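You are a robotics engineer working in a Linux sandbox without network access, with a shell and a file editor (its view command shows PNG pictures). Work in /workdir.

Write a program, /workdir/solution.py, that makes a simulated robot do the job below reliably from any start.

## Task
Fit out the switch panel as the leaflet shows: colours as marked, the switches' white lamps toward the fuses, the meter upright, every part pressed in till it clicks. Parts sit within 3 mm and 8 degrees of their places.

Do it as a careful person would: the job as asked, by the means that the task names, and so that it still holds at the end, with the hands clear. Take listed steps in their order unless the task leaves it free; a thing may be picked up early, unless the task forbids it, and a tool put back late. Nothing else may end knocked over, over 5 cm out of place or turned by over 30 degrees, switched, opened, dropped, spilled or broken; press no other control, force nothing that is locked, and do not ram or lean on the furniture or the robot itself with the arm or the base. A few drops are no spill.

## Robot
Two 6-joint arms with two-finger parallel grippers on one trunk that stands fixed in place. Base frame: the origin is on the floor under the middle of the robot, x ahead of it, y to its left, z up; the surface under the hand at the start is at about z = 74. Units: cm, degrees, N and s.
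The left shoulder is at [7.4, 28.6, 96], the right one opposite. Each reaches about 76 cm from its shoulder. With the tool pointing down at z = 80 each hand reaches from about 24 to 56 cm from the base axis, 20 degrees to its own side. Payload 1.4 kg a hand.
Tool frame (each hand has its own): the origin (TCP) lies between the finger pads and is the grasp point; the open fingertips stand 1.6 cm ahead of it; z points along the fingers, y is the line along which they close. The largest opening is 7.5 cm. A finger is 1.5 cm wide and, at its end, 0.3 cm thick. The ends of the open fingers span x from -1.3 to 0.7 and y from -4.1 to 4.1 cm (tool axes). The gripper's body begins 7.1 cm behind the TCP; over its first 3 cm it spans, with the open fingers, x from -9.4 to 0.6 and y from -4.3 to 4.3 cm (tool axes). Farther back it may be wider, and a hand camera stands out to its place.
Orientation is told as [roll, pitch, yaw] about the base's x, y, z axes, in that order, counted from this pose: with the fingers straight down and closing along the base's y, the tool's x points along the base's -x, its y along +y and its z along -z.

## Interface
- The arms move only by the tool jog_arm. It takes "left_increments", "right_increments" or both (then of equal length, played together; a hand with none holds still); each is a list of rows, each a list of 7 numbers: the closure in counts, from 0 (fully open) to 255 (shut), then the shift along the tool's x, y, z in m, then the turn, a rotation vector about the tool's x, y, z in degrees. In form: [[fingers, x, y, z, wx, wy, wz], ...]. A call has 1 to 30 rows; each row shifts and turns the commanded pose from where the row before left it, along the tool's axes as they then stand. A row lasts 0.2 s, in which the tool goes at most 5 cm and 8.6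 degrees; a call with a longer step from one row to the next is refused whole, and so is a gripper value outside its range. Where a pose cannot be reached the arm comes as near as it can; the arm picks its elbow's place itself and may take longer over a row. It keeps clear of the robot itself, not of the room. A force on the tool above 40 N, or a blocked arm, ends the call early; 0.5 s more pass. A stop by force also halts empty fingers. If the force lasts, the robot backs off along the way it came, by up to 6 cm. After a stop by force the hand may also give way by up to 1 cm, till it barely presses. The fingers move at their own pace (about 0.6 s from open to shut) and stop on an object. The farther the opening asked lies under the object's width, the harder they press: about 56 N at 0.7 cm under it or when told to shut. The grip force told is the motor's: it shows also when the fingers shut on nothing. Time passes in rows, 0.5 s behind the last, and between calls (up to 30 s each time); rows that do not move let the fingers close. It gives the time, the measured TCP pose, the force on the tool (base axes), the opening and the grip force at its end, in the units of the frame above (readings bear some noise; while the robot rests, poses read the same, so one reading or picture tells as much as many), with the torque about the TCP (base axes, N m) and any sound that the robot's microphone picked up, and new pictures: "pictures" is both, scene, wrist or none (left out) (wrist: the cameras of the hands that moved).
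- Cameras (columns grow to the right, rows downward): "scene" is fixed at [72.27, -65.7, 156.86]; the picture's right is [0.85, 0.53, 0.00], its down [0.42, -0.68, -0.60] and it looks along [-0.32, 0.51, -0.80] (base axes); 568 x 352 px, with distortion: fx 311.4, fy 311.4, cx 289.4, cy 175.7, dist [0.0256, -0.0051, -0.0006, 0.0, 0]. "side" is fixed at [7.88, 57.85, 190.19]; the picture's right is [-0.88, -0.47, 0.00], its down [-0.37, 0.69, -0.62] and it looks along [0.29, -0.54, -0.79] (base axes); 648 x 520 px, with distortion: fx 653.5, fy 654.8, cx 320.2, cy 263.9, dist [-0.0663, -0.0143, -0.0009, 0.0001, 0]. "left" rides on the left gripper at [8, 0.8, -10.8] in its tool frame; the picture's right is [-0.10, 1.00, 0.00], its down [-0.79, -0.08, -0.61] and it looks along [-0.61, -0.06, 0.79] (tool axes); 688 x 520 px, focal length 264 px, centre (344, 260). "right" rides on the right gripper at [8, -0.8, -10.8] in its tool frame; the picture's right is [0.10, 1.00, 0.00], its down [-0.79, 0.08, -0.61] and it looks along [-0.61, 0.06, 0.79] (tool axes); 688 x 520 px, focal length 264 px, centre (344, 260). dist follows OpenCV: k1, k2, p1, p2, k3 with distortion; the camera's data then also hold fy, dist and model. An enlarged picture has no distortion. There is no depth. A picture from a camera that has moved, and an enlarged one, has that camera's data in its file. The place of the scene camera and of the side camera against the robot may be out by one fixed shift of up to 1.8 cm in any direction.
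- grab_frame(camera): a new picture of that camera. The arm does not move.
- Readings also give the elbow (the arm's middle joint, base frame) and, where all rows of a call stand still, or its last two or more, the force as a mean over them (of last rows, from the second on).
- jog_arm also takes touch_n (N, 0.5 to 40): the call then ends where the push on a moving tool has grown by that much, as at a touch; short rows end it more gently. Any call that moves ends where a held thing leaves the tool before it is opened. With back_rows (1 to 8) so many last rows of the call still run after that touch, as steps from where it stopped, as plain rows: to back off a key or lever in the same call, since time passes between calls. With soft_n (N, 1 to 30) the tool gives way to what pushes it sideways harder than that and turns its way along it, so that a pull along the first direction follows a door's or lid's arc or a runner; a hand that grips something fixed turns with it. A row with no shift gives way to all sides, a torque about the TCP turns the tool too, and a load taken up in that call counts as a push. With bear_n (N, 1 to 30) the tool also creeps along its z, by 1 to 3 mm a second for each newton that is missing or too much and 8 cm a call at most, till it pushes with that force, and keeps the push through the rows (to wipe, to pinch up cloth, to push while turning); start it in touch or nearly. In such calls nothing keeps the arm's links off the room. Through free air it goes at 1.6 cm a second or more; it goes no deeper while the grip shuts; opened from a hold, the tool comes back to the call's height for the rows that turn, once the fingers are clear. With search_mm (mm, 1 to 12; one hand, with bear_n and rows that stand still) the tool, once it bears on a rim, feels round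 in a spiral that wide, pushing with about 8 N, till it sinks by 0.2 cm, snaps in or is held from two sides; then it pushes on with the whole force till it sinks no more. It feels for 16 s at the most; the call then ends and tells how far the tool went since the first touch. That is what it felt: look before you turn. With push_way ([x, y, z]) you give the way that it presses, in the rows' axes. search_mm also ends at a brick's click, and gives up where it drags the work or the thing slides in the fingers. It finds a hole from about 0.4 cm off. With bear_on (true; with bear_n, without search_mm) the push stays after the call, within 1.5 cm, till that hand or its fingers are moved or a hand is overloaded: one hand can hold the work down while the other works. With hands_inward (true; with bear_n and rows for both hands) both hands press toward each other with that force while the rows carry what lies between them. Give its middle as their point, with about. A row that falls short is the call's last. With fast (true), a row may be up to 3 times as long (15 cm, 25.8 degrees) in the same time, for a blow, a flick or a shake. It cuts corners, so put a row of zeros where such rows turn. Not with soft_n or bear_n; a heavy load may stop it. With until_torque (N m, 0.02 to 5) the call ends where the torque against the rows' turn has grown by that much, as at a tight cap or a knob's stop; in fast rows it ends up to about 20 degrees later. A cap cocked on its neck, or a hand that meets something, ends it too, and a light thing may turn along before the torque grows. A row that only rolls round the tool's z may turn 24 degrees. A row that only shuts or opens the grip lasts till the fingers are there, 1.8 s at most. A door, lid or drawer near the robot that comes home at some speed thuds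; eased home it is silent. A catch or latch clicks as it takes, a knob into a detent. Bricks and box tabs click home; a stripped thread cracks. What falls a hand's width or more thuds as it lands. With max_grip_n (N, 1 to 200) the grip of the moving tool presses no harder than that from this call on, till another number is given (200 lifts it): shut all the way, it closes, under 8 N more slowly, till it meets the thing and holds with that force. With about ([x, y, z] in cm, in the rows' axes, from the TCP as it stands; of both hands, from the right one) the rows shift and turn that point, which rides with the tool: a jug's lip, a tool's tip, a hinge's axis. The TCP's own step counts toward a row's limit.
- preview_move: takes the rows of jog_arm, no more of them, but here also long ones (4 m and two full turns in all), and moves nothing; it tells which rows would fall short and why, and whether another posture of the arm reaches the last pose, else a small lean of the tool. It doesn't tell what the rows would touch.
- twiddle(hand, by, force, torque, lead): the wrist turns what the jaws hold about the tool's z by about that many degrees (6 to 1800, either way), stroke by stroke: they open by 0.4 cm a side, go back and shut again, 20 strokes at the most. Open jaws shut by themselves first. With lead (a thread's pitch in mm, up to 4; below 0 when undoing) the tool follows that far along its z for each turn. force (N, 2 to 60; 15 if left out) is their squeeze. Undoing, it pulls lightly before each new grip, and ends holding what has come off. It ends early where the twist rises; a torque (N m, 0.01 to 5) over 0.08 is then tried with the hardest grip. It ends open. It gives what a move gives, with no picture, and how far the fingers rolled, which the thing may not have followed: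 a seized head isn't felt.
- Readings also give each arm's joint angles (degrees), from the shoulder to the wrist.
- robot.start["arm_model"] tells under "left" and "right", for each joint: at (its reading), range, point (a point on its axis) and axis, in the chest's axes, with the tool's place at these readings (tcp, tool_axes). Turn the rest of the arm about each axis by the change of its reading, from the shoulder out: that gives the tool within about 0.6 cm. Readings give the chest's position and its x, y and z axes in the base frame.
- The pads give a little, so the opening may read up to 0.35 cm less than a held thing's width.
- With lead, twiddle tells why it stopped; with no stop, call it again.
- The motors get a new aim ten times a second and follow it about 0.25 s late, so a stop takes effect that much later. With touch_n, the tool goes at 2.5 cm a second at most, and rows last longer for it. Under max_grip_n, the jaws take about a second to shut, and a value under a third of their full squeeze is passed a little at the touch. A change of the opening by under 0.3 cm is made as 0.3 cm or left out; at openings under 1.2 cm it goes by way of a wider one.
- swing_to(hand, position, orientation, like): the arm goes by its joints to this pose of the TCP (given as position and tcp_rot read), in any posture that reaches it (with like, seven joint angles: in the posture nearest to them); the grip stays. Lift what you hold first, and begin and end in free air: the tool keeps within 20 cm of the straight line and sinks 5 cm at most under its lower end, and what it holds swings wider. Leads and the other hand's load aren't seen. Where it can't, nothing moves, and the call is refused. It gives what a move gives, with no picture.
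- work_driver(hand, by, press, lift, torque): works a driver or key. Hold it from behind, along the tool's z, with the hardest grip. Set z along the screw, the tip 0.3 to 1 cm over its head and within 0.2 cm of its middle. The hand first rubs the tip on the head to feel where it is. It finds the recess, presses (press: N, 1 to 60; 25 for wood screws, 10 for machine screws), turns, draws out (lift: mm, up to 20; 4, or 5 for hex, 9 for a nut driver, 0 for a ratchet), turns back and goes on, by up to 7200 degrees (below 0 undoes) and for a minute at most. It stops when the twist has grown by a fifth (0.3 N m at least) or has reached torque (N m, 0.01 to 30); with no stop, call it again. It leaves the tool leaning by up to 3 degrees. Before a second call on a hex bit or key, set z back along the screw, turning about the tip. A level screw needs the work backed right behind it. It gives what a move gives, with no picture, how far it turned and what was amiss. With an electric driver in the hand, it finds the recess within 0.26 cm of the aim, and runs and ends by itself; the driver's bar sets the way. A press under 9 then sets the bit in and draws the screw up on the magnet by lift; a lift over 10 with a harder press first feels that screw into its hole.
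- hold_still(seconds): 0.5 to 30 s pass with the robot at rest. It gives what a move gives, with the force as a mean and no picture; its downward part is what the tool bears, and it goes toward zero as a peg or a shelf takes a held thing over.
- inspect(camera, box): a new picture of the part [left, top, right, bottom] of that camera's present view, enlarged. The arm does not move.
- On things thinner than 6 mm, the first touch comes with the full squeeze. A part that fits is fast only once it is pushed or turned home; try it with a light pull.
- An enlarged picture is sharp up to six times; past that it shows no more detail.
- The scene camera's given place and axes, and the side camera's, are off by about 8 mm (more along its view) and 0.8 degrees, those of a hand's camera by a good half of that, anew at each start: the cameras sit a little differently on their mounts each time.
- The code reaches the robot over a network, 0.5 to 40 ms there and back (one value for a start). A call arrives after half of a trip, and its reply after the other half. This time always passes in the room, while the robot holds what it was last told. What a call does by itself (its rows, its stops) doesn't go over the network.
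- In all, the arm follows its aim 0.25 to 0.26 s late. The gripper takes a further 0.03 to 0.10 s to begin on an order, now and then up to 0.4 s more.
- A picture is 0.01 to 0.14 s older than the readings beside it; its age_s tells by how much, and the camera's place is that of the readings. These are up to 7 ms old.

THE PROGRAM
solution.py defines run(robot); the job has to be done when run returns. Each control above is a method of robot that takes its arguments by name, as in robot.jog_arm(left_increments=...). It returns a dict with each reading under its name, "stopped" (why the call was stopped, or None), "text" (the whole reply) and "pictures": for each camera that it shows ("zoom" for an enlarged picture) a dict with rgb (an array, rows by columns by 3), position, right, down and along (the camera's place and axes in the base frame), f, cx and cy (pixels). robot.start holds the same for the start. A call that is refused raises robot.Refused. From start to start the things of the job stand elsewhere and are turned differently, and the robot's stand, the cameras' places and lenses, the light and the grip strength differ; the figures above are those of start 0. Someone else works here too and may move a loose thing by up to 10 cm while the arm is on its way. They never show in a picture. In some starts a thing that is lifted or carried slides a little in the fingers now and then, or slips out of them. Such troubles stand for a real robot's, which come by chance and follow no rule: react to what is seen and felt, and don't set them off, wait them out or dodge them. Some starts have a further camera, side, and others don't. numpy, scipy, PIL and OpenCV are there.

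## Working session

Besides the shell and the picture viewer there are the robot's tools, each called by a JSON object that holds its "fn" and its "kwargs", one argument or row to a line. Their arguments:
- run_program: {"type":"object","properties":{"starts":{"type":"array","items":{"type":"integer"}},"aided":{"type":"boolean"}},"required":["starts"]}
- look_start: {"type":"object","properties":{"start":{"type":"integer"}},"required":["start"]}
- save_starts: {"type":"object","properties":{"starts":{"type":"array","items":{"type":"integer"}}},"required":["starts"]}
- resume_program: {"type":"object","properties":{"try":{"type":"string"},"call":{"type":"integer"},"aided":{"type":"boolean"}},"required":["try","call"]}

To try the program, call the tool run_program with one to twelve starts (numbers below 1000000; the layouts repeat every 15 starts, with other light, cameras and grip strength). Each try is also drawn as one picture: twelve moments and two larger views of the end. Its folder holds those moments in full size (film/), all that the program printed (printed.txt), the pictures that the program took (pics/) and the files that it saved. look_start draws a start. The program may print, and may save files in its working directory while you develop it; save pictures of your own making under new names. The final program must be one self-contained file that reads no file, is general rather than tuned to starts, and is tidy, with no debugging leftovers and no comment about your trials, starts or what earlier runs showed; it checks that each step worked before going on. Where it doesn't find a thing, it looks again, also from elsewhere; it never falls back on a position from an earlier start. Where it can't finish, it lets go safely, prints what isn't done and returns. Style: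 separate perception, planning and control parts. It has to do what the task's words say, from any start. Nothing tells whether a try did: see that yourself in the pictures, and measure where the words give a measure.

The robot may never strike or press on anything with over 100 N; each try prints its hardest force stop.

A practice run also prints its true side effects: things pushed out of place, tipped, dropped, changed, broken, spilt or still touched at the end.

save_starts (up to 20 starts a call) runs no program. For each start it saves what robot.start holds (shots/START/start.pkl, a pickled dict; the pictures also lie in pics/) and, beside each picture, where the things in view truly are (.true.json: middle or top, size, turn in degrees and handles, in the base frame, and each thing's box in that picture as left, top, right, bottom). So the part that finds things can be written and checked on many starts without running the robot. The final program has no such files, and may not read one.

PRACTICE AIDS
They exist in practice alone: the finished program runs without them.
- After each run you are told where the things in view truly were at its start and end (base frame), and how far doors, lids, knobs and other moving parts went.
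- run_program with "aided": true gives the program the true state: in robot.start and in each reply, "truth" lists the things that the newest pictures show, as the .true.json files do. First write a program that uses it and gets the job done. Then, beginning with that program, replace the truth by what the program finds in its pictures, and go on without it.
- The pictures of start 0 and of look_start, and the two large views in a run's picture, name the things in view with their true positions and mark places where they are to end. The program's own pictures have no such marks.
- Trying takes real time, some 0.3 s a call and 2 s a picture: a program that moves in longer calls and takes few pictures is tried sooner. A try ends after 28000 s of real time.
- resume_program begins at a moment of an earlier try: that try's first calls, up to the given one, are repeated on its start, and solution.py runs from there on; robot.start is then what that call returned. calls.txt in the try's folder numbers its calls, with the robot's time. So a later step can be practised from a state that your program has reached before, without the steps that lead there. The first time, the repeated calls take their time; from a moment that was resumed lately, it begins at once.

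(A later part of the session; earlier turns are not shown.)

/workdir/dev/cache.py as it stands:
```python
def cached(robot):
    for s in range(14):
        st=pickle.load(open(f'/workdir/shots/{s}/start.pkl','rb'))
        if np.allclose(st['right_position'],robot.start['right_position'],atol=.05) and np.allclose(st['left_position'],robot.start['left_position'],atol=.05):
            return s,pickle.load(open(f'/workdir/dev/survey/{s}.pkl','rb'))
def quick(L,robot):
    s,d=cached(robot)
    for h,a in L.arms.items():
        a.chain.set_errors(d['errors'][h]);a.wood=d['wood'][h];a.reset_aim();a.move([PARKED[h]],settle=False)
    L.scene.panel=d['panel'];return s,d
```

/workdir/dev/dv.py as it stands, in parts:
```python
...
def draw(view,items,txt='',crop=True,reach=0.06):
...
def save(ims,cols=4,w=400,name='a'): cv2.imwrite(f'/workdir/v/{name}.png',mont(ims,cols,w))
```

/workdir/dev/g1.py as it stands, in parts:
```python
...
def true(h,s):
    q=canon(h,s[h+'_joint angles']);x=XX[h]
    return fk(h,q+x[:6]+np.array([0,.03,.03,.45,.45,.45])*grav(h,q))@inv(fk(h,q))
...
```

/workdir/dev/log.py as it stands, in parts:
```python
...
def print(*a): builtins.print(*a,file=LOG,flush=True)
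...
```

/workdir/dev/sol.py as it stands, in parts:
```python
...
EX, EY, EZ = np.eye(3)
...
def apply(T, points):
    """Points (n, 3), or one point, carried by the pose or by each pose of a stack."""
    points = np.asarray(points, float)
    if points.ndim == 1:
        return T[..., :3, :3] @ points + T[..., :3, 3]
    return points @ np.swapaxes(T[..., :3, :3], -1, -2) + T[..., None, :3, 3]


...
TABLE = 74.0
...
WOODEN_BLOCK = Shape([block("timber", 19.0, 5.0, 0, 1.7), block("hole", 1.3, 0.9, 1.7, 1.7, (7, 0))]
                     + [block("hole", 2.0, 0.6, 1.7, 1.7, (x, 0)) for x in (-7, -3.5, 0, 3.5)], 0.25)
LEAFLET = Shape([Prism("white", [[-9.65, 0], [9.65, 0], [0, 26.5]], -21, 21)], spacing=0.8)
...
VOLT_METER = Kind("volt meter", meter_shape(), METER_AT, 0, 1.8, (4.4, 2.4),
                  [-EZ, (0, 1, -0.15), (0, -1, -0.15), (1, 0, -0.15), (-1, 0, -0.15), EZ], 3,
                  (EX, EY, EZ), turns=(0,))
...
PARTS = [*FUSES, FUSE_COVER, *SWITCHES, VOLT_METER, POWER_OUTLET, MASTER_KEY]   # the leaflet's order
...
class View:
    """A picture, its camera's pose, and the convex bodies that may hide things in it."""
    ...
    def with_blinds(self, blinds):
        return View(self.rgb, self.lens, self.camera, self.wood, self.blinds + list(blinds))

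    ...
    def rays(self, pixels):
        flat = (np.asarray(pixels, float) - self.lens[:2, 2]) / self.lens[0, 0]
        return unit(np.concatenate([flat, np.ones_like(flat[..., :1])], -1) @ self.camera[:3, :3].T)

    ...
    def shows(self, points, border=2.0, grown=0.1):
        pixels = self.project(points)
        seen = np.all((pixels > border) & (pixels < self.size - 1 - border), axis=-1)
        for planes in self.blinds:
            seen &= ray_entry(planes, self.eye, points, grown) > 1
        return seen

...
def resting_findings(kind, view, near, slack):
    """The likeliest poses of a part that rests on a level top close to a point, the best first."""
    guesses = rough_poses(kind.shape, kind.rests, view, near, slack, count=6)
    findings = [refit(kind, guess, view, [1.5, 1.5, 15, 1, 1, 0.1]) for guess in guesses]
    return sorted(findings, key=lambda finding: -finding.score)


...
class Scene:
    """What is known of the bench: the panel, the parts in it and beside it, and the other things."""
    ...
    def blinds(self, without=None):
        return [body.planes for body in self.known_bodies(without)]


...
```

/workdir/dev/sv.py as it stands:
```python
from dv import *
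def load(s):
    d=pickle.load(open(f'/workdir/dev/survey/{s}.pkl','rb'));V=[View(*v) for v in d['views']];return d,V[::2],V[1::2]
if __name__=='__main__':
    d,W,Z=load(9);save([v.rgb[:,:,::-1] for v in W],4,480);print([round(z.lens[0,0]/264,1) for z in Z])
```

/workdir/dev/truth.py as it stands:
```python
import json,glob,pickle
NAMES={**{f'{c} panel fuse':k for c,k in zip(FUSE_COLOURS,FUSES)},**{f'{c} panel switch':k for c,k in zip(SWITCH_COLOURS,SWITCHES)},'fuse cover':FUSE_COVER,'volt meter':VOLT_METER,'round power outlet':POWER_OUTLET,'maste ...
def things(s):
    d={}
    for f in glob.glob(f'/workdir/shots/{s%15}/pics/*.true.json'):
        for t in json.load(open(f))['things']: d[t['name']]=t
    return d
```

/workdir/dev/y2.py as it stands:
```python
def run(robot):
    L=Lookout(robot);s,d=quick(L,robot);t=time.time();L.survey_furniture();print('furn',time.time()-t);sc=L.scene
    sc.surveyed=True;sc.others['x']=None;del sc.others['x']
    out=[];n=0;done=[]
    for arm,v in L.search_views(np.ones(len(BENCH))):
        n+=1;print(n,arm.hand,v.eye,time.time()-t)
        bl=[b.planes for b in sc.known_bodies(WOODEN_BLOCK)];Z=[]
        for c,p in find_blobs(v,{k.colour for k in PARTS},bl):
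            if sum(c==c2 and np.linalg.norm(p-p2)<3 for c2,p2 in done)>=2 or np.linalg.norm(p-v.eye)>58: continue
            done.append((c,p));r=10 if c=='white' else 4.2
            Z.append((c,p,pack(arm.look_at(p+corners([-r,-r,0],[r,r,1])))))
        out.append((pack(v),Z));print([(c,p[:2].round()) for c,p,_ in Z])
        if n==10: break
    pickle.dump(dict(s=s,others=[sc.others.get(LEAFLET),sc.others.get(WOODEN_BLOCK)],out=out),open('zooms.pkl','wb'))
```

{"fn": "run_program", "kwargs": {
  "starts": [0,3,4,5,7,9,11,12]
}}

```text
start 0: the program ran to its end; ended at 125 s after 115 calls; force stops 0; side effects: none; picture: runs/022_start0/film.png
truly, at the start (base frame, cm): yellow panel switch middle [40.3, 19.5, 75.2], turned -166.0 degrees; orange panel fuse middle [60.8, -14.7, 74.2], turned 112.0 degrees; blue panel switch middle [34.3, -2.0, 75.2], turned 66.0 degrees; red panel fuse middle [66.6, -45.4, 74.2], turned 127.0 degrees; green panel switch middle [49.9, 25.4, 75.2], turned 95.0 degrees; blue panel fuse middle [47.5, -31.6, 74.2], turned 180.0 degrees; red panel switch middle [63.3, 0.7, 75.2], turned -47.0 degrees; yellow panel fuse middle [29.2, -27.2, 74.2], turned -131.0 degrees; volt meter middle [36.2, -38.8, 75.4], turned 109.0 degrees; round power outlet middle [46.8, -46.1, 75.5], turned -113.0 degrees; master key middle [53.5, -32.0, 74.9], turned -1.0 degrees; fuse cover middle [65.6, 18.2, 75.2], turned -97.0 degrees; switch panel middle [48.5, -10.0, 76.4], turned -90.0 degrees; fuse block middle [57.5, -36.2, 74.8], turned -90.0 degrees
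truly, at the end (base frame, cm): yellow panel switch middle [40.3, 19.5, 75.2], turned -166.0 degrees; orange panel fuse middle [60.8, -14.7, 74.2], turned 112.0 degrees; blue panel switch middle [34.3, -2.0, 75.2], turned 66.0 degrees; red panel fuse middle [66.6, -45.4, 74.2], turned 127.0 degrees; green panel switch middle [49.9, 25.4, 75.2], turned 95.0 degrees; red panel switch middle [63.3, 0.7, 75.2], turned -47.0 degrees; yellow panel fuse middle [29.2, -27.2, 74.2], turned -131.0 degrees; volt meter middle [36.2, -38.8, 75.4], turned 109.0 degrees; round power outlet middle [46.8, -46.1, 75.5], turned -113.0 degrees; master key middle [53.5, -32.0, 74.9], turned -1.0 degrees; fuse cover middle [65.6, 18.2, 75.2], turned -97.0 degrees; fuse block middle [57.5, -36.2, 74.8], turned -90.0 degrees; switch panel middle [48.5, -10.0, 76.4], turned -90.0 degrees; panel leaflet middle [80.9, -11.7, 87.3], turned -93.0 degrees

start 3: the program ran to its end; ended at 133 s after 124 calls; force stops 0; side effects: none; picture: runs/022_start3/film.png
truly, at the start (base frame, cm): yellow panel switch middle [34.9, 12.3, 75.2], turned 144.0 degrees; orange panel fuse middle [69.6, -35.0, 74.2], turned -89.0 degrees; blue panel switch middle [49.2, 17.3, 75.2], turned 105.0 degrees; red panel fuse middle [63.4, -8.9, 74.2], turned 88.0 degrees; green panel switch middle [45.3, 30.1, 75.2], turned -91.0 degrees; blue panel fuse middle [51.3, -38.0, 74.2], turned -151.0 degrees; red panel switch middle [57.1, 16.5, 75.2], turned -46.0 degrees; yellow panel fuse middle [63.9, -32.8, 74.2], turned -15.0 degrees; volt meter middle [44.0, -49.8, 75.4], turned -115.0 degrees; round power outlet middle [40.3, -31.0, 75.5], turned 128.0 degrees; master key middle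 [65.3, -25.7, 74.9], turned -114.0 degrees; fuse cover middle [62.2, 2.0, 75.2], turned 116.0 degrees; switch panel middle [48.5, -10.0, 76.4], turned -90.0 degrees; fuse block middle [57.5, -36.2, 74.8], turned -90.0 degrees
truly, at the end (base frame, cm): yellow panel switch middle [34.9, 12.3, 75.2], turned 144.0 degrees; orange panel fuse middle [69.6, -35.0, 74.2], turned -89.0 degrees; blue panel switch middle [49.2, 17.3, 75.2], turned 105.0 degrees; red panel fuse middle [63.4, -8.9, 74.2], turned 88.0 degrees; green panel switch middle [45.3, 30.1, 75.2], turned -91.0 degrees; blue panel fuse middle [51.3, -38.0, 74.2], turned -151.0 degrees; red panel switch middle [57.1, 16.5, 75.2], turned -46.0 degrees; yellow panel fuse middle [63.9, -32.8, 74.2], turned -15.0 degrees; volt meter middle [44.0, -49.8, 75.4], turned -115.0 degrees; round power outlet middle [40.3, -31.0, 75.5], turned 128.0 degrees; master key middle [65.3, -25.7, 74.9], turned -114.0 degrees; fuse cover middle [62.2, 2.0, 75.2], turned 116.0 degrees; switch panel middle [48.5, -10.0, 76.4], turned -90.0 degrees

start 4: the program ran to its end; ended at 133 s after 118 calls; force stops 0; side effects: none; picture: runs/022_start4/film.png
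truly, at the start (base frame, cm): yellow panel switch middle [33.3, 17.5, 75.2], turned -158.0 degrees; orange panel fuse middle [53.8, -33.8, 74.2], turned 161.0 degrees; blue panel switch middle [70.3, 35.8, 75.2], turned -164.0 degrees; red panel fuse middle [51.0, -24.6, 74.2], turned -85.0 degrees; green panel switch middle [56.4, 26.0, 75.2], turned -107.0 degrees; blue panel fuse middle [75.3, -29.1, 74.2], turned -145.0 degrees; red panel switch middle [43.7, 29.0, 75.2], turned 136.0 degrees; yellow panel fuse middle [70.2, -20.4, 74.2], turned 34.0 degrees; volt meter middle [65.4, -1.8, 75.4], turned -129.0 degrees; round power outlet middle [41.1, -2.7, 75.5], turned 147.0 degrees; master key middle [61.8, -39.7, 74.9], turned -40.0 degrees; fuse cover middle [70.0, 15.8, 75.2], turned 96.0 degrees; switch panel middle [53.5, 5.0, 76.4], turned -90.0 degrees
truly, at the end (base frame, cm): yellow panel switch middle [33.3, 17.5, 75.2], turned -158.0 degrees; orange panel fuse middle [53.8, -33.8, 74.2], turned 161.0 degrees; blue panel switch middle [70.3, 35.8, 75.2], turned -164.0 degrees; red panel fuse middle [51.0, -24.6, 74.2], turned -85.0 degrees; green panel switch middle [56.4, 26.0, 75.2], turned -107.0 degrees; blue panel fuse middle [75.3, -29.1, 74.2], turned -145.0 degrees; red panel switch middle [43.7, 29.0, 75.2], turned 136.0 degrees; yellow panel fuse middle [70.2, -20.4, 74.2], turned 34.0 degrees; volt meter middle [65.4, -1.8, 75.4], turned -129.0 degrees; round power outlet middle [41.1, -2.7, 75.5], turned 147.0 degrees; master key middle [61.8, -39.7, 74.9], turned -40.0 degrees; fuse cover middle [70.0, 15.8, 75.2], turned 96.0 degrees; fuse block middle [62.5, -21.2, 74.8], turned -90.0 degrees; switch panel middle [53.5, 5.0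, 76.4], turned -90.0 degrees

start 5: the program ran to its end; ended at 119 s after 104 calls; force stops 0; side effects: none; picture: runs/022_start5/film.png
truly, at the start (base frame, cm): yellow panel switch middle [36.2, 30.2, 75.2], turned -84.0 degrees; orange panel fuse middle [36.8, -14.9, 74.2], turned 42.0 degrees; blue panel switch middle [47.4, 36.1, 75.2], turned -45.0 degrees; red panel fuse middle [57.1, 13.3, 74.2], turned -82.0 degrees; green panel switch middle [62.1, 24.6, 75.2], turned 60.0 degrees; blue panel fuse middle [35.5, 11.5, 74.2], turned 28.0 degrees; red panel switch middle [62.4, 11.7, 75.2], turned 146.0 degrees; yellow panel fuse middle [77.2, -15.2, 74.2], turned -108.0 degrees; volt meter middle [32.8, -3.5, 75.4], turned -125.0 degrees; round power outlet middle [43.9, -29.1, 75.5], turned -79.0 degrees; master key middle [61.4, -1.8, 74.9], turned -55.0 degrees; fuse cover middle [60.5, 44.0, 75.2], turned 119.0 degrees; switch panel middle [48.5, 10.0, 76.4], turned -90.0 degrees
truly, at the end (base frame, cm): yellow panel switch middle [36.2, 30.2, 75.2], turned -84.0 degrees; orange panel fuse middle [36.8, -14.9, 74.2], turned 42.0 degrees; blue panel switch middle [47.4, 36.1, 75.2], turned -45.0 degrees; red panel fuse middle [57.1, 13.3, 74.2], turned -82.0 degrees; green panel switch middle [62.1, 24.6, 75.2], turned 60.0 degrees; blue panel fuse middle [35.5, 11.5, 74.2], turned 28.0 degrees; red panel switch middle [62.4, 11.7, 75.2], turned 146.0 degrees; yellow panel fuse middle [77.2, -15.2, 74.2], turned -108.0 degrees; volt meter middle [32.8, -3.5, 75.4], turned -125.0 degrees; round power outlet middle [43.9, -29.1, 75.5], turned -79.0 degrees; master key middle [61.4, -1.8, 74.9], turned -55.0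 degrees; fuse cover middle [60.5, 44.0, 75.2], turned 119.0 degrees; switch panel middle [48.5, 10.0, 76.4], turned -90.0 degrees; panel leaflet middle [80.4, 9.7, 87.3], turned -84.0 degrees

start 7: the program ran to its end; ended at 122 s after 106 calls; force stops 0; side effects: none; picture: runs/022_start7/film.png
truly, at the start (base frame, cm): yellow panel switch middle [49.7, 20.0, 75.2], turned -4.0 degrees; orange panel fuse middle [34.7, -14.9, 74.2], turned 170.0 degrees; blue panel switch middle [64.2, -4.9, 75.2], turned 22.0 degrees; red panel fuse middle [58.1, 0.0, 74.2], turned -11.0 degrees; green panel switch middle [28.8, 17.0, 75.2], turned 133.0 degrees; blue panel fuse middle [65.1, -13.0, 74.2], turned 56.0 degrees; red panel switch middle [54.3, 14.2, 75.2], turned 90.0 degrees; yellow panel fuse middle [37.4, -20.7, 74.2], turned -63.0 degrees; volt meter middle [64.5, -31.3, 75.4], turned -180.0 degrees; round power outlet middle [32.4, -36.9, 75.5], turned -83.0 degrees; master key middle [49.2, -29.9, 74.9], turned 14.0 degrees; fuse cover middle [60.4, 29.7, 75.2], turned -96.0 degrees; switch panel middle [48.5, -5.0, 76.4], turned -90.0 degrees; fuse block middle [57.5, -31.2, 74.8], turned -90.0 degrees
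truly, at the end (base frame, cm): yellow panel switch middle [49.7, 20.0, 75.2], turned -4.0 degrees; orange panel fuse middle [34.7, -14.9, 74.2], turned 170.0 degrees; blue panel switch middle [64.2, -4.9, 75.2], turned 22.0 degrees; red panel fuse middle [58.1, 0.0, 74.2], turned -11.0 degrees; green panel switch middle [28.8, 17.0, 75.2], turned 133.0 degrees; blue panel fuse middle [65.1, -13.0, 74.2], turned 56.0 degrees; red panel switch middle [54.3, 14.2, 75.2], turned 90.0 degrees; yellow panel fuse middle [37.4, -20.7, 74.2], turned -63.0 degrees; volt meter middle [64.5, -31.3, 75.4], turned -180.0 degrees; round power outlet middle [32.4, -36.9, 75.5], turned -83.0 degrees; master key middle [49.2, -29.9, 74.9], turned 14.0 degrees; fuse cover middle [60.4, 29.7, 75.2], turned -96.0 degrees; fuse block middle [57.5, -31.2, 74.8], turned -90.0 degrees; switch panel middle [48.5, -5.0, 76.4], turned -90.0 degrees

start 9: the program ran to its end; ended at 122 s after 93 calls; force stops 0; side effects: none; picture: runs/022_start9/film.png
truly, at the start (base frame, cm): yellow panel switch middle [41.5, 6.9, 75.2], turned -94.0 degrees; orange panel fuse middle [67.0, -14.8, 74.2], turned -77.0 degrees; blue panel switch middle [57.7, 19.4, 75.2], turned -82.0 degrees; red panel fuse middle [62.0, -30.5, 74.2], turned -58.0 degrees; green panel switch middle [39.3, 17.0, 75.2], turned 68.0 degrees; blue panel fuse middle [65.4, -19.0, 74.2], turned -104.0 degrees; red panel switch middle [74.5, 5.9, 75.2], turned 106.0 degrees; yellow panel fuse middle [37.4, -25.2, 74.2], turned 17.0 degrees; volt meter middle [35.8, -44.3, 75.4], turned -71.0 degrees; round power outlet middle [39.8, -37.1, 75.5], turned 72.0 degrees; master key middle [52.1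, -47.2, 75.1], turned 37.0 degrees; fuse cover middle [58.7, 5.7, 75.2], turned -21.0 degrees; switch panel middle [48.5, -15.0, 76.4], turned -90.0 degrees; fuse block middle [55.9, -45.4, 74.8], turned -82.0 degrees
truly, at the end (base frame, cm): yellow panel switch middle [41.5, 6.9, 75.2], turned -94.0 degrees; orange panel fuse middle [67.0, -14.8, 74.2], turned -77.0 degrees; blue panel switch middle [57.7, 19.4, 75.2], turned -82.0 degrees; red panel fuse middle [62.0, -30.5, 74.2], turned -58.0 degrees; green panel switch middle [39.3, 17.0, 75.2], turned 68.0 degrees; blue panel fuse middle [65.4, -19.0, 74.2], turned -104.0 degrees; red panel switch middle [74.5, 5.9, 75.2], turned 106.0 degrees; yellow panel fuse middle [37.4, -25.2, 74.2], turned 17.0 degrees; volt meter middle [35.8, -44.3, 75.4], turned -71.0 degrees; round power outlet middle [39.8, -37.1, 75.5], turned 72.0 degrees; master key middle [52.1, -47.2, 75.1], turned 37.0 degrees; fuse cover middle [58.7, 5.7, 75.2], turned -21.0 degrees; switch panel middle [48.5, -15.0, 76.4], turned -90.0 degrees; fuse block middle [55.9, -45.4, 74.8], turned -82.0 degrees; panel leaflet middle [80.9, -20.6, 87.3], turned -92.0 degrees

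start 11: the program ran to its end; ended at 133 s after 117 calls; force stops 0; side effects: none; picture: runs/022_start11/film.png
truly, at the start (base frame, cm): yellow panel switch middle [65.1, -8.1, 75.2], turned 52.0 degrees; orange panel fuse middle [53.1, -47.9, 74.2], turned -72.0 degrees; blue panel switch middle [33.8, 3.8, 75.2], turned -166.0 degrees; red panel fuse middle [61.0, -20.4, 74.2], turned -88.0 degrees; green panel switch middle [36.9, 12.2, 75.2], turned 119.0 degrees; blue panel fuse middle [32.7, -25.5, 74.2], turned 134.0 degrees; red panel switch middle [30.1, 18.6, 75.2], turned -164.0 degrees; yellow panel fuse middle [62.3, -33.4, 74.2], turned -48.0 degrees; volt meter middle [48.5, -39.8, 75.4], turned -95.0 degrees; round power outlet middle [46.0, -30.2, 75.5], turned 144.0 degrees; master key middle [41.0, -40.3, 74.9], turned -13.0 degrees; fuse cover middle [64.5, 9.4, 75.2], turned 179.0 degrees; switch panel middle [48.5, -10.0, 76.4], turned -90.0 degrees; fuse block middle [57.5, -36.2, 74.8], turned -90.0 degrees
truly, at the end (base frame, cm): yellow panel switch middle [65.1, -8.1, 75.2], turned 52.0 degrees; orange panel fuse middle [53.1, -47.9, 74.2], turned -72.0 degrees; blue panel switch middle [33.8, 3.8, 75.2], turned -166.0 degrees; red panel fuse middle [61.0, -20.4, 74.2], turned -88.0 degrees; green panel switch middle [36.9, 12.2, 75.2], turned 119.0 degrees; blue panel fuse middle [32.7, -25.5, 74.2], turned 134.0 degrees; red panel switch middle [30.1, 18.6, 75.2], turned -164.0 degrees; yellow panel fuse middle [62.3, -33.4, 74.2], turned -48.0 degrees; volt meter middle [48.5, -39.8, 75.4], turned -95.0 degrees; round power outlet middle [46.0, -30.2, 75.5], turned 144.0 degrees; master key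 middle [41.0, -40.3, 74.9], turned -13.0 degrees; fuse cover middle [64.5, 9.4, 75.2], turned 179.0 degrees

start 12: the program ran to its end; ended at 112 s after 101 calls; force stops 0; side effects: none; picture: runs/022_start12/film.png
truly, at the start (base frame, cm): yellow panel switch middle [45.0, 35.9, 75.2], turned -96.0 degrees; orange panel fuse middle [75.1, -23.1, 74.2], turned -43.0 degrees; blue panel switch middle [34.2, 9.4, 75.2], turned -107.0 degrees; red panel fuse middle [46.3, -21.5, 74.2], turned -130.0 degrees; green panel switch middle [38.0, 18.5, 75.2], turned 63.0 degrees; blue panel fuse middle [42.3, -33.2, 74.2], turned -174.0 degrees; red panel switch middle [60.8, 8.7, 75.2], turned 68.0 degrees; yellow panel fuse middle [50.8, -35.9, 74.2], turned 122.0 degrees; volt meter middle [64.3, -0.2, 75.4], turned 28.0 degrees; round power outlet middle [32.1, -17.8, 75.5], turned 0.0 degrees; master key middle [59.0, -7.1, 74.9], turned -152.0 degrees; fuse cover middle [57.2, 24.5, 75.2], turned -18.0 degrees; switch panel middle [48.5, 0.0, 76.4], turned -90.0 degrees; fuse block middle [57.5, -26.2, 74.8], turned -90.0 degrees
truly, at the end (base frame, cm): yellow panel switch middle [45.0, 35.9, 75.2], turned -96.0 degrees; orange panel fuse middle [75.1, -23.1, 74.2], turned -43.0 degrees; blue panel switch middle [34.2, 9.4, 75.2], turned -107.0 degrees; red panel fuse middle [46.3, -21.5, 74.2], turned -130.0 degrees; green panel switch middle [38.0, 18.5, 75.2], turned 63.0 degrees; blue panel fuse middle [42.3, -33.2, 74.2], turned -174.0 degrees; red panel switch middle [60.8, 8.7, 75.2], turned 68.0 degrees; yellow panel fuse middle [50.8, -35.9, 74.2], turned 122.0 degrees; volt meter middle [64.3, -0.2, 75.4],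 turned 28.0 degrees; round power outlet middle [32.1, -17.8, 75.5], turned 0.0 degrees; master key middle [59.0, -7.1, 74.9], turned -152.0 degrees; fuse cover middle [57.2, 24.5, 75.2], turned -18.0 degrees; scrap tray middle [55.0, -83.0, 75.3], turned -90.0 degrees; fuse block middle [57.5, -26.2, 74.8], turned -90.0 degrees
```

```bash
cd /workdir; mkdir -p dev/zooms; for s in 0 3 4 5 7 9 11 12; do cp runs/022_start$s/zooms.pkl dev/zooms/$s.pkl; done; cat runs/022_start5/log.txt | cut -c1-200 | head -12; cd dev; cat > q6.py <<'E'
from sv import *
exec(open('truth.py').read())
for s in map(int,sys.argv[1:]):
    d=pickle.load(open(f'survey/{s}.pkl','rb'));z=pickle.load(open(f'zooms/{s}.pkl','rb'));P=d['panel'];t=things(s);off=P[:2,3]-t['switch panel']['centre'][:2]
    sc=Scene();sc.panel=P;sc.others={LEAFLET:z['others'][0],WOODEN_BLOCK:z['others'][1]};ims=[];R=[];t0=time.time()
    for w,Z in z['out']:
        for c,p,v in Z:
            v=View(*v).with_blinds(sc.blinds());ds={n:np.linalg.norm(p[:2]-off-t[n]['centre'][:2])-(5 if 'cover' in n else 0) for n in NAMES if n in t};n=min(ds,key=ds.get);true=NAMES[n] if ds[n]<4 else None
            F=sorted([resting_findings(k,v,p*[1,1,0]+TABLE*EZ,2+.3*k.shape.radius)[0] for k in PARTS if k.colour==c or (c=='white' and k is VOLT_METER)],key=lambda f:-f.score);f=F[0]
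            e=np.linalg.norm(apply(f.pose,f.kind.shape.centre)[:2]-off-t[n]['centre'][:2])
            R.append((c,true and true.name,f.kind.name,f.score,f.support,f.fit.share,f.in_sight,e,F[1].score if len(F)>1 else 0))
            ims.append(draw(v,[(f.kind.shape,f.pose)],f'{f.kind.name[:12]} {f.support:.2f} {f.fit.share:.2f} {f.in_sight:.1f}'+('' if f.kind is true else ' X')) if f.fit.count else np.zeros((500,500,3),np.uint8))
    print(s,round(time.time()-t0),len(R))
    for k in PARTS: print('  ',k.name,' '.join(f'{r[3]:.2f}({r[8]:.2f}|{r[7]:.1f})' for r in R if r[1]==k.name==r[2]),end=';')
    print('\n   WRONG',' '.join(f'{r[1]}>{r[2]}:{r[3]:.2f}' for r in R if r[1]!=r[2] and r[3]>.3))
    save(ims,8,200,f'z{s}')
E
(python3 q6.py 0 3 4 5 > /tmp/a.txt &  python3 q6.py 7 9 11 12 > /tmp/b.txt; wait); cat /tmp/a.txt /tmp/b.txt
```

```text
furn 20.78415060043335
1 right [ 42.27 -10.49 101.79] 28.961612701416016
[('red', array([62., 12.])), ('red', array([61., -2.])), ('yellow', array([ 75., -15.])), ('green', array([61., 23.])), ('black', array([ 43., -30.])), ('black', array([44., -5.]))]
2 right [ 23.28  -0.19 106.81] 42.83721685409546
[('yellow', array([35., 31.])), ('blue', array([47., 37.])), ('green', array([62., 25.])), ('red', array([60., -2.])), ('orange', array([ 36., -15.])), ('blue', array([34., 11.])), ('green', array([32
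3 right [ 44.17 -40.66 101.94] 61.63150954246521
[('yellow', array([ 54., -70.])), ('black', array([ 51., -38.])), ('white', array([ 18., -60.]))]
4 left [ 49.87  42.46 106.87] 71.57467651367188
[('blue', array([46., 36.])), ('red', array([56., 14.])), ('blue', array([35., 12.])), ('yellow', array([34., 32.])), ('white', array([59., 45.])), ('black', array([59., 46.])), ('white', array([73., 
5 left [ 50.27  18.47 106.84] 85.157963514328
[('red', array([61., 11.])), ('red', array([56., 13.])), ('green', array([30., -7.])), ('white', array([33.,  8.])), ('white', array([36., 38.])), ('black', array([36., 41.])), ('white', array([30., -
6 right [ 36.64 -36.11 101.78] 99.98141479492188
0 106 73
   orange fuse 0.77(0.00|0.1) 0.71(0.00|0.1);   red fuse 0.80(-0.12|0.3) 0.76(-0.05|0.2);   blue fuse 0.75(-0.00|0.2) 0.69(-0.30|0.2);   yellow fuse 0.81(-0.32|0.2) 0.51(0.00|0.2);   fuse cover 0.63(0.00|0.3) 0.62(-0.08|0.2);   yellow switch 0.82(0.43|0.1) 0.80(0.59|0.2);   blue switch 0.73(0.37|0.1) 0.80(0.48|0.1);   green switch 0.80(0.00|0.1) 0.75(0.00|0.2);   red switch 0.75(0.50|0.2) 0.76(0.48|0.1);   volt meter 0.84(0.00|0.3) 0.86(0.06|0.3) 0.60(0.36|0.3) 0.77(-0.00|0.2);   power outlet 0.91(0.25|0.3) 0.89(0.24|0.2);   master key 0.78(0.58|0.2) 0.76(0.45|0.2);
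   WRONG None>power outlet:0.56 volt meter>power outlet:0.36 None>volt meter:0.55 None>volt meter:0.80 None>volt meter:0.68 None>volt meter:0.83 None>volt meter:0.66 None>volt meter:0.69 None>volt meter:0.69 power outlet>volt meter:0.36 None>red fuse:0.62 None>blue fuse:0.32 None>blue fuse:0.42 None>volt meter:0.70 None>volt meter:0.61 None>volt meter:0.66 power outlet>volt meter:0.43 None>power outlet:0.61
3 121 79
   orange fuse 0.79(0.00|0.3) 0.77(0.00|0.4);   red fuse 0.76(-0.05|0.2) 0.74(-0.00|0.2);   blue fuse 0.78(-0.19|0.3) 0.77(-0.29|0.3);   yellow fuse 0.83(-0.46|0.2) 0.76(-0.45|0.5);   fuse cover 0.54(0.15|0.3) 0.00(0.00|6.3) 0.57(-0.06|0.2) 0.33(0.03|0.7) 0.13(-0.00|1.9);   yellow switch 0.81(0.37|0.1) 0.68(0.41|0.2);   blue switch 0.73(0.43|0.2) 0.68(0.52|0.2);   green switch 0.76(0.00|0.4) 0.74(0.00|0.4);   red switch 0.86(0.55|0.3) 0.77(0.59|0.1);   volt meter 0.80(-0.00|0.4) 0.81(0.06|0.4) 0.79(-0.00|0.3) 0.78(-0.02|0.3);   power outlet 0.87(0.25|0.2) 0.57(0.30|0.3);   master key 0.75(0.40|0.3) 0.76(0.41|0.5);
   WRONG None>volt meter:0.64 None>volt meter:0.42 None>volt meter:0.74 None>volt meter:0.57 None>volt meter:0.86 None>volt meter:0.68 power outlet>volt meter:0.42 None>master key:0.47 None>volt meter:0.63 None>volt meter:0.76 None>volt meter:0.51 None>volt meter:0.75 None>volt meter:0.61 None>volt meter:0.66 None>volt meter:0.39
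4 120 74
   orange fuse 0.71(0.00|0.3) 0.77(0.00|0.3);   red fuse 0.82(0.02|0.3) 0.80(-0.00|0.3);   blue fuse 0.69(-0.32|0.5) 0.78(0.00|0.3);   yellow fuse 0.75(-0.44|0.4) 0.75(0.00|0.3);   fuse cover 0.63(0.10|0.2) 0.77(0.01|0.3) 0.00(0.00|12.1);   yellow switch 0.71(0.54|0.1) 0.63(0.53|0.1);   blue switch 0.74(0.45|0.4) 0.72(0.46|0.2);   green switch 0.80(0.00|0.3) 0.76(0.00|0.3);   red switch 0.79(0.45|0.2) 0.64(0.47|0.3);   volt meter 0.79(0.00|0.3) 0.83(0.23|0.4) 0.40(0.38|0.2) 0.81(0.02|0.3) 0.50(0.00|4.5) 0.82(0.00|0.3);   power outlet 0.86(0.32|0.1) 0.87(0.63|0.1);   master key 0.82(0.48|0.4) 0.86(0.47|0.3);
   WRONG None>volt meter:0.79 None>volt meter:0.62 None>volt meter:0.70 None>volt meter:0.64 None>volt meter:0.64 None>volt meter:0.39 power outlet>volt meter:0.71 None>yellow switch:0.37 orange fuse>volt meter:0.80 None>volt meter:0.60 None>volt meter:0.65 None>yellow fuse:0.43 None>volt meter:0.63 None>volt meter:0.77
5 62 62
   orange fuse 0.79(0.00|0.3) 0.44(0.00|0.4);   red fuse 0.78(0.31|0.1) 0.61(0.46|0.2);   blue fuse 0.76(-0.29|0.1) 0.65(0.00|0.2);   yellow fuse 0.75(-0.00|0.3) 0.74(0.00|0.6);   fuse cover 0.82(-0.04|0.1) 0.70(-0.01|0.1);   yellow switch 0.69(0.48|0.1);   blue switch 0.73(0.51|0.1) 0.68(0.46|0.1);   green switch 0.10(0.00|0.8) 0.78(0.00|0.1);   red switch 0.80(0.52|0.1) 0.77(0.49|0.2);   volt meter 0.76(-0.21|0.2) 0.77(-0.14|0.2) 0.84(0.00|0.3) 0.84(0.08|0.3);   power outlet 0.86(0.24|0.3) 0.88(0.22|0.3);   master key 0.71(0.46|0.3) 0.84(0.45|0.3);
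   WRONG None>volt meter:0.67 blue switch>fuse cover:0.43 None>yellow switch:0.37 None>volt meter:0.79 yellow switch>yellow fuse:0.40 None>volt meter:0.67 None>volt meter:0.69 blue switch>volt meter:0.47 None>yellow fuse:0.47 power outlet>volt meter:0.36 None>yellow switch:0.53 None>power outlet:0.71 None>volt meter:0.66 None>volt meter:0.73
7 99 65
   orange fuse 0.81(0.00|0.0) 0.79(0.00|0.2);   red fuse 0.77(0.23|0.1) 0.72(0.00|0.1);   blue fuse 0.65(-0.24|0.1) 0.64(-0.30|0.0);   yellow fuse 0.72(-0.00|0.1) 0.65(-0.50|0.1);   fuse cover 0.77(-0.03|0.3) 0.77(0.04|0.2) 0.64(-0.04|0.8) 0.70(0.58|0.4);   yellow switch 0.68(0.47|0.1) 0.63(0.46|0.1);   blue switch 0.73(0.46|0.1) 0.73(0.36|0.1);   green switch 0.58(0.00|0.1) 0.83(0.00|0.1);   red switch 0.75(0.50|0.1) 0.79(0.50|0.1);   volt meter 0.77(-0.23|0.1) 0.82(0.12|0.1) 0.87(0.28|0.2) 0.85(0.00|0.2) 0.83(-0.07|0.1);   power outlet 0.91(0.30|0.1) 0.91(0.29|0.1);   master key 0.77(0.41|0.0) 0.80(0.42|0.0);
   WRONG None>volt meter:0.64 None>power outlet:0.52 None>volt meter:0.55 None>volt meter:0.74 None>volt meter:0.76 None>volt meter:0.56 None>power outlet:0.58 fuse cover>volt meter:0.57 None>power outlet:0.36 fuse cover>volt meter:0.58 None>volt meter:0.75 power outlet>volt meter:0.39
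9 74 52
   orange fuse 0.81(0.00|0.1) 0.80(0.00|0.1);   red fuse 0.81(-0.02|0.1) 0.81(0.00|0.1);   blue fuse 0.68(-0.50|0.1) 0.72(-0.02|0.1);   yellow fuse 0.62(0.00|0.1) 0.69(-0.00|0.2);   fuse cover 0.84(-0.05|0.1) 0.73(-0.06|0.1) 0.54(-0.04|0.3);   yellow switch 0.62(0.38|0.2) 0.75(0.48|0.9);   blue switch 0.69(0.44|0.3) 0.71(0.41|0.2);   green switch 0.81(0.00|0.2) 0.81(0.00|0.2);   red switch 0.75(0.53|0.2) 0.76(0.50|0.2);   volt meter 0.85(-0.00|0.1) 0.85(0.03|0.2) 0.76(-0.03|0.2) 0.83(0.20|0.2);   power outlet 0.88(0.34|0.1) 0.92(0.30|0.1) 0.87(0.63|0.1);   master key 0.55(0.52|0.8);
   WRONG master key>red fuse:0.67 blue fuse>volt meter:0.70 power outlet>volt meter:0.37 None>volt meter:0.63 None>volt meter:0.77 None>volt meter:0.65 fuse cover>volt meter:0.64 fuse cover>volt meter:0.59 power outlet>volt meter:0.44 None>volt meter:0.76
11 115 72
   orange fuse 0.39(0.00|0.2) 0.72(0.00|0.2);   red fuse 0.77(-0.00|0.2) 0.76(-0.00|0.1);   blue fuse 0.72(-0.33|0.1) 0.57(-0.37|0.1);   yellow fuse 0.61(0.03|0.2) 0.61(-0.45|0.2);   fuse cover 0.49(-0.00|0.5) 0.68(0.08|0.1) 0.36(0.00|0.9) 0.43(-0.06|0.1) 0.72(0.04|0.1) 0.47(0.19|0.5);   yellow switch 0.75(0.44|0.2);   blue switch 0.62(0.34|0.2) 0.68(0.37|0.2);   green switch 0.71(0.00|0.2) 0.73(0.00|0.3) 0.80(0.00|0.2);   red switch 0.77(0.55|0.1) 0.82(0.54|0.3);   volt meter 0.82(-0.00|0.1) 0.83(0.08|0.1) 0.82(0.12|0.2) 0.85(-0.12|0.1);   power outlet 0.91(0.41|0.1) 0.86(0.32|0.1);   master key 0.83(0.46|0.0) 0.84(0.39|0.1);
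   WRONG None>volt meter:0.74 power outlet>volt meter:0.47 None>volt meter:0.85 None>red fuse:0.52 None>blue fuse:0.36 fuse cover>volt meter:0.77 yellow switch>yellow fuse:0.55 None>volt meter:0.69 None>volt meter:0.80 None>volt meter:0.53 None>power outlet:0.41
12 95 62
   orange fuse 0.80(0.00|0.2) 0.58(0.00|0.2);   red fuse 0.74(-0.05|0.2) 0.77(-0.05|0.2);   blue fuse 0.73(-0.29|0.3) 0.73(-0.30|0.4);   yellow fuse 0.71(-0.36|0.3) 0.64(-0.32|0.5);   fuse cover 0.70(-0.14|0.4) 0.50(-0.11|0.7);   yellow switch 0.77(0.46|0.5) 0.70(0.50|0.3);   blue switch 0.67(0.41|0.2) 0.76(0.46|0.1);   green switch 0.76(0.00|0.3) 0.81(0.00|0.1);   red switch 0.77(0.68|0.3) 0.81(0.46|0.4);   volt meter 0.81(0.00|0.2) 0.85(0.06|0.2) 0.83(-0.00|0.1) 0.80(0.00|0.2);   power outlet 0.85(0.25|0.3) 0.86(0.21|0.3);   master key 0.77(0.43|0.1) 0.82(0.40|0.3);
   WRONG None>volt meter:0.74 None>volt meter:0.68 volt meter>power outlet:0.32 None>volt meter:0.81 None>volt meter:0.48 None>volt meter:0.60 None>volt meter:0.66 yellow fuse>volt meter:0.81 None>volt meter:0.71 None>fuse cover:0.46 None>volt meter:0.57 None>volt meter:0.56 None>volt meter:0.60
```

View /workdir/v/z11.png

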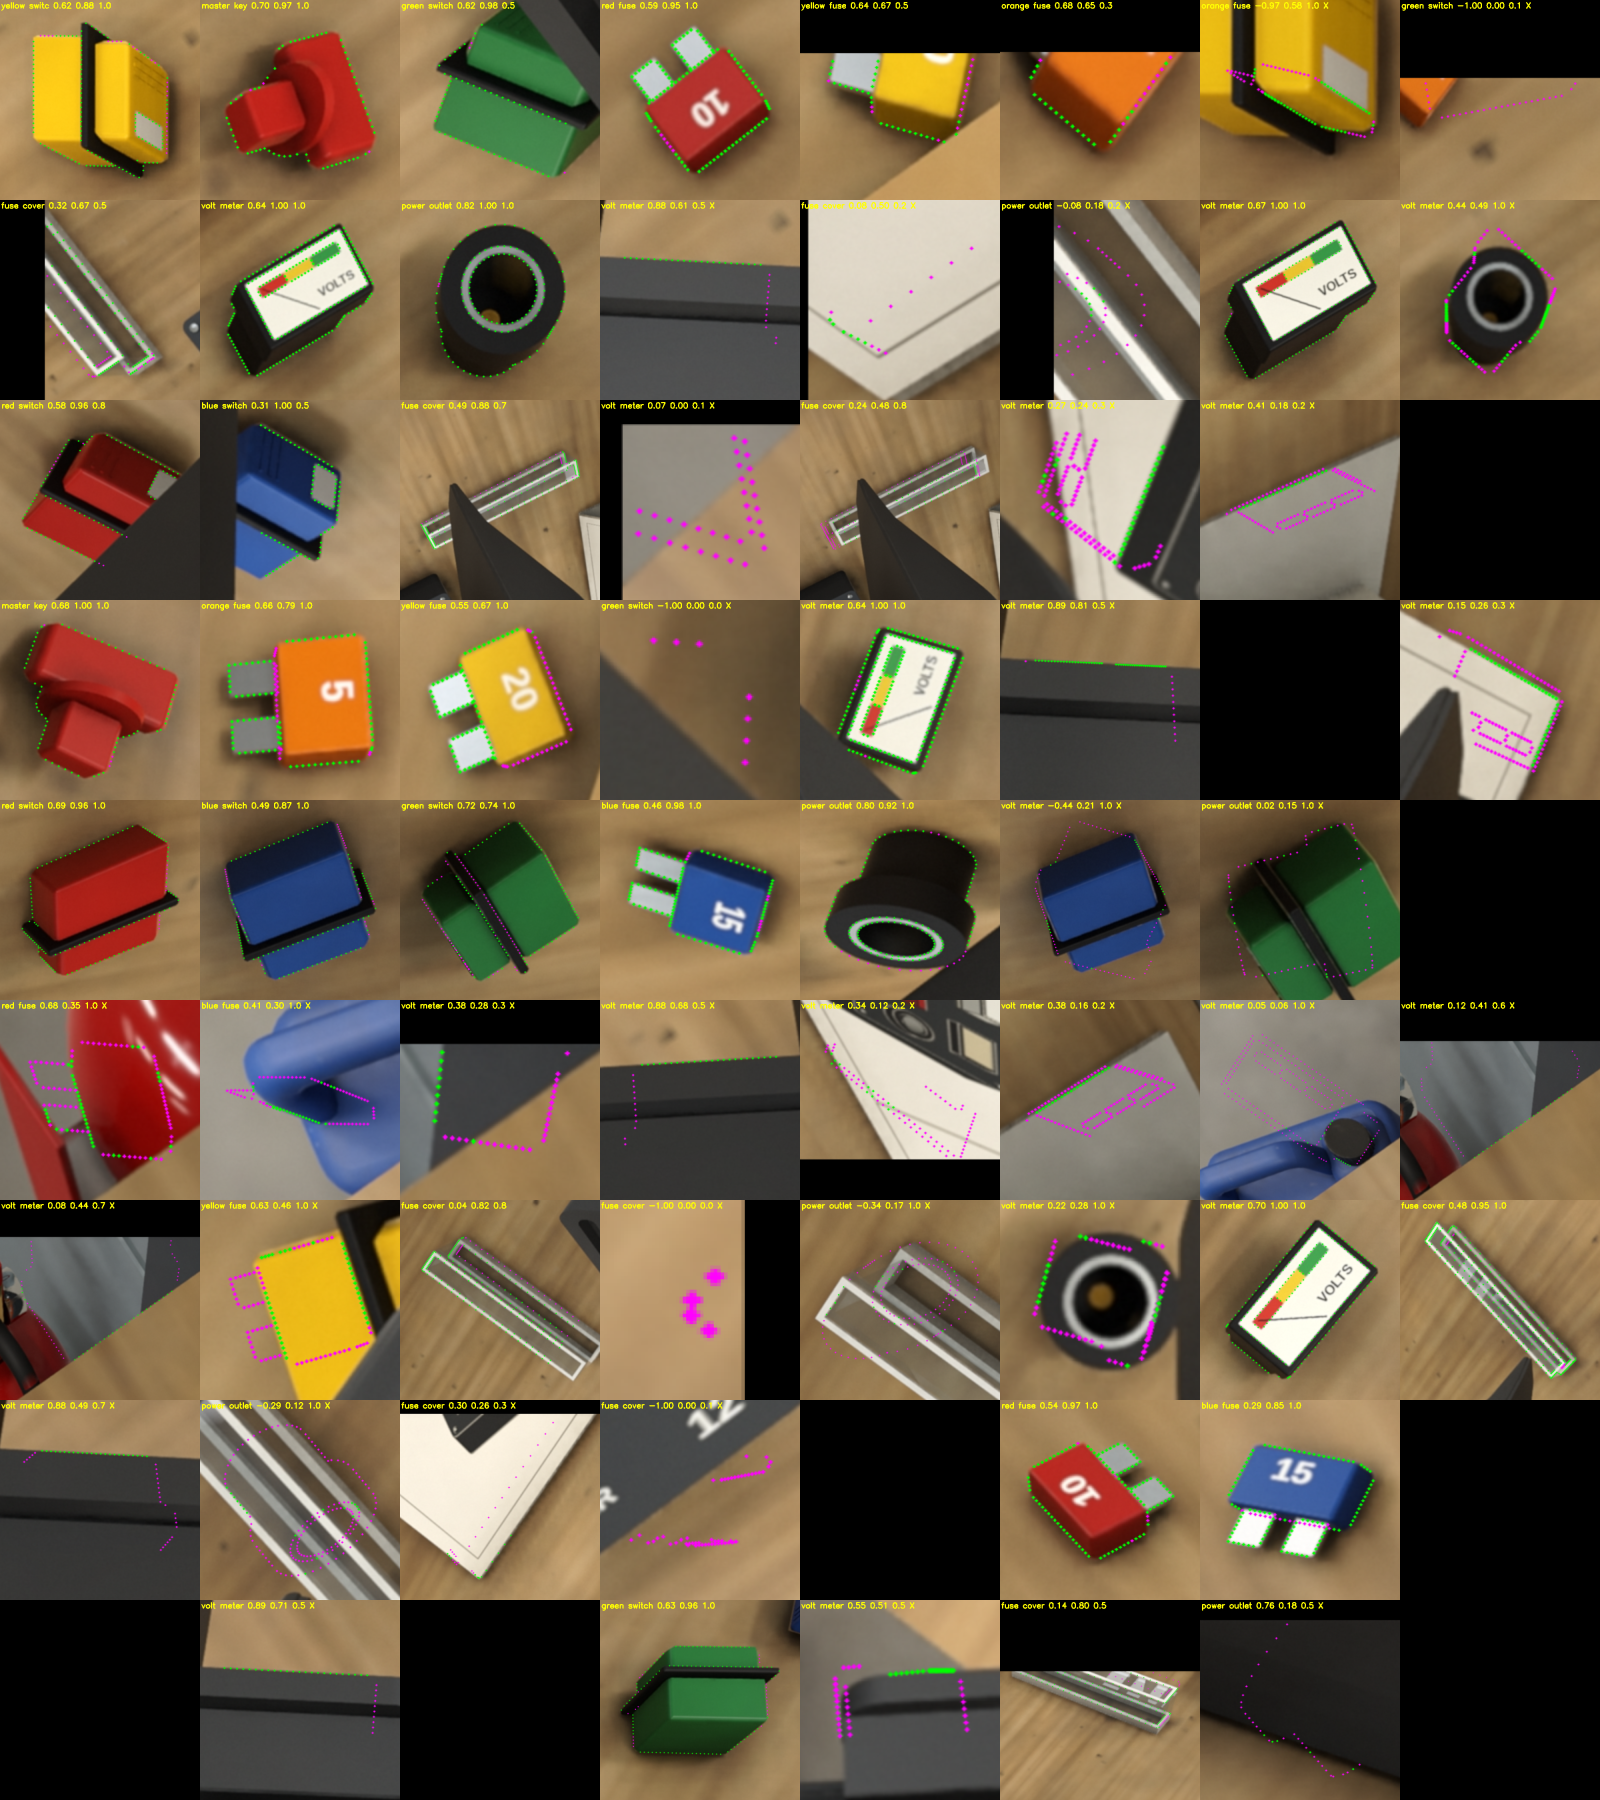

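```bash
cd /workdir/dev; cat > q7.py <<'E'
from sv import *
ims=[]
for s,i in ((11,0),(11,3),(5,1),(5,4)):
    z=pickle.load(open(f'zooms/{s}.pkl','rb'));v=View(*z['out'][i][0])
    g=np.stack(np.meshgrid(np.arange(688),np.arange(520)),-1).reshape(-1,2);m=v.shows(v.eye+40*v.rays(g),border=-1,grown=0.1).reshape(520,688)
    im=(255*(v.rgb[:,:,::-1]/255.)**.6).astype(np.uint8).copy();c,_=cv2.findContours((~m).astype(np.uint8),cv2.RETR_LIST,cv2.CHAIN_APPROX_NONE);cv2.drawContours(im,c,-1,(0,255,0),1);ims.append(im)
save(ims,2,688)
E
python3 q7.py
```

```text
(no output)
```

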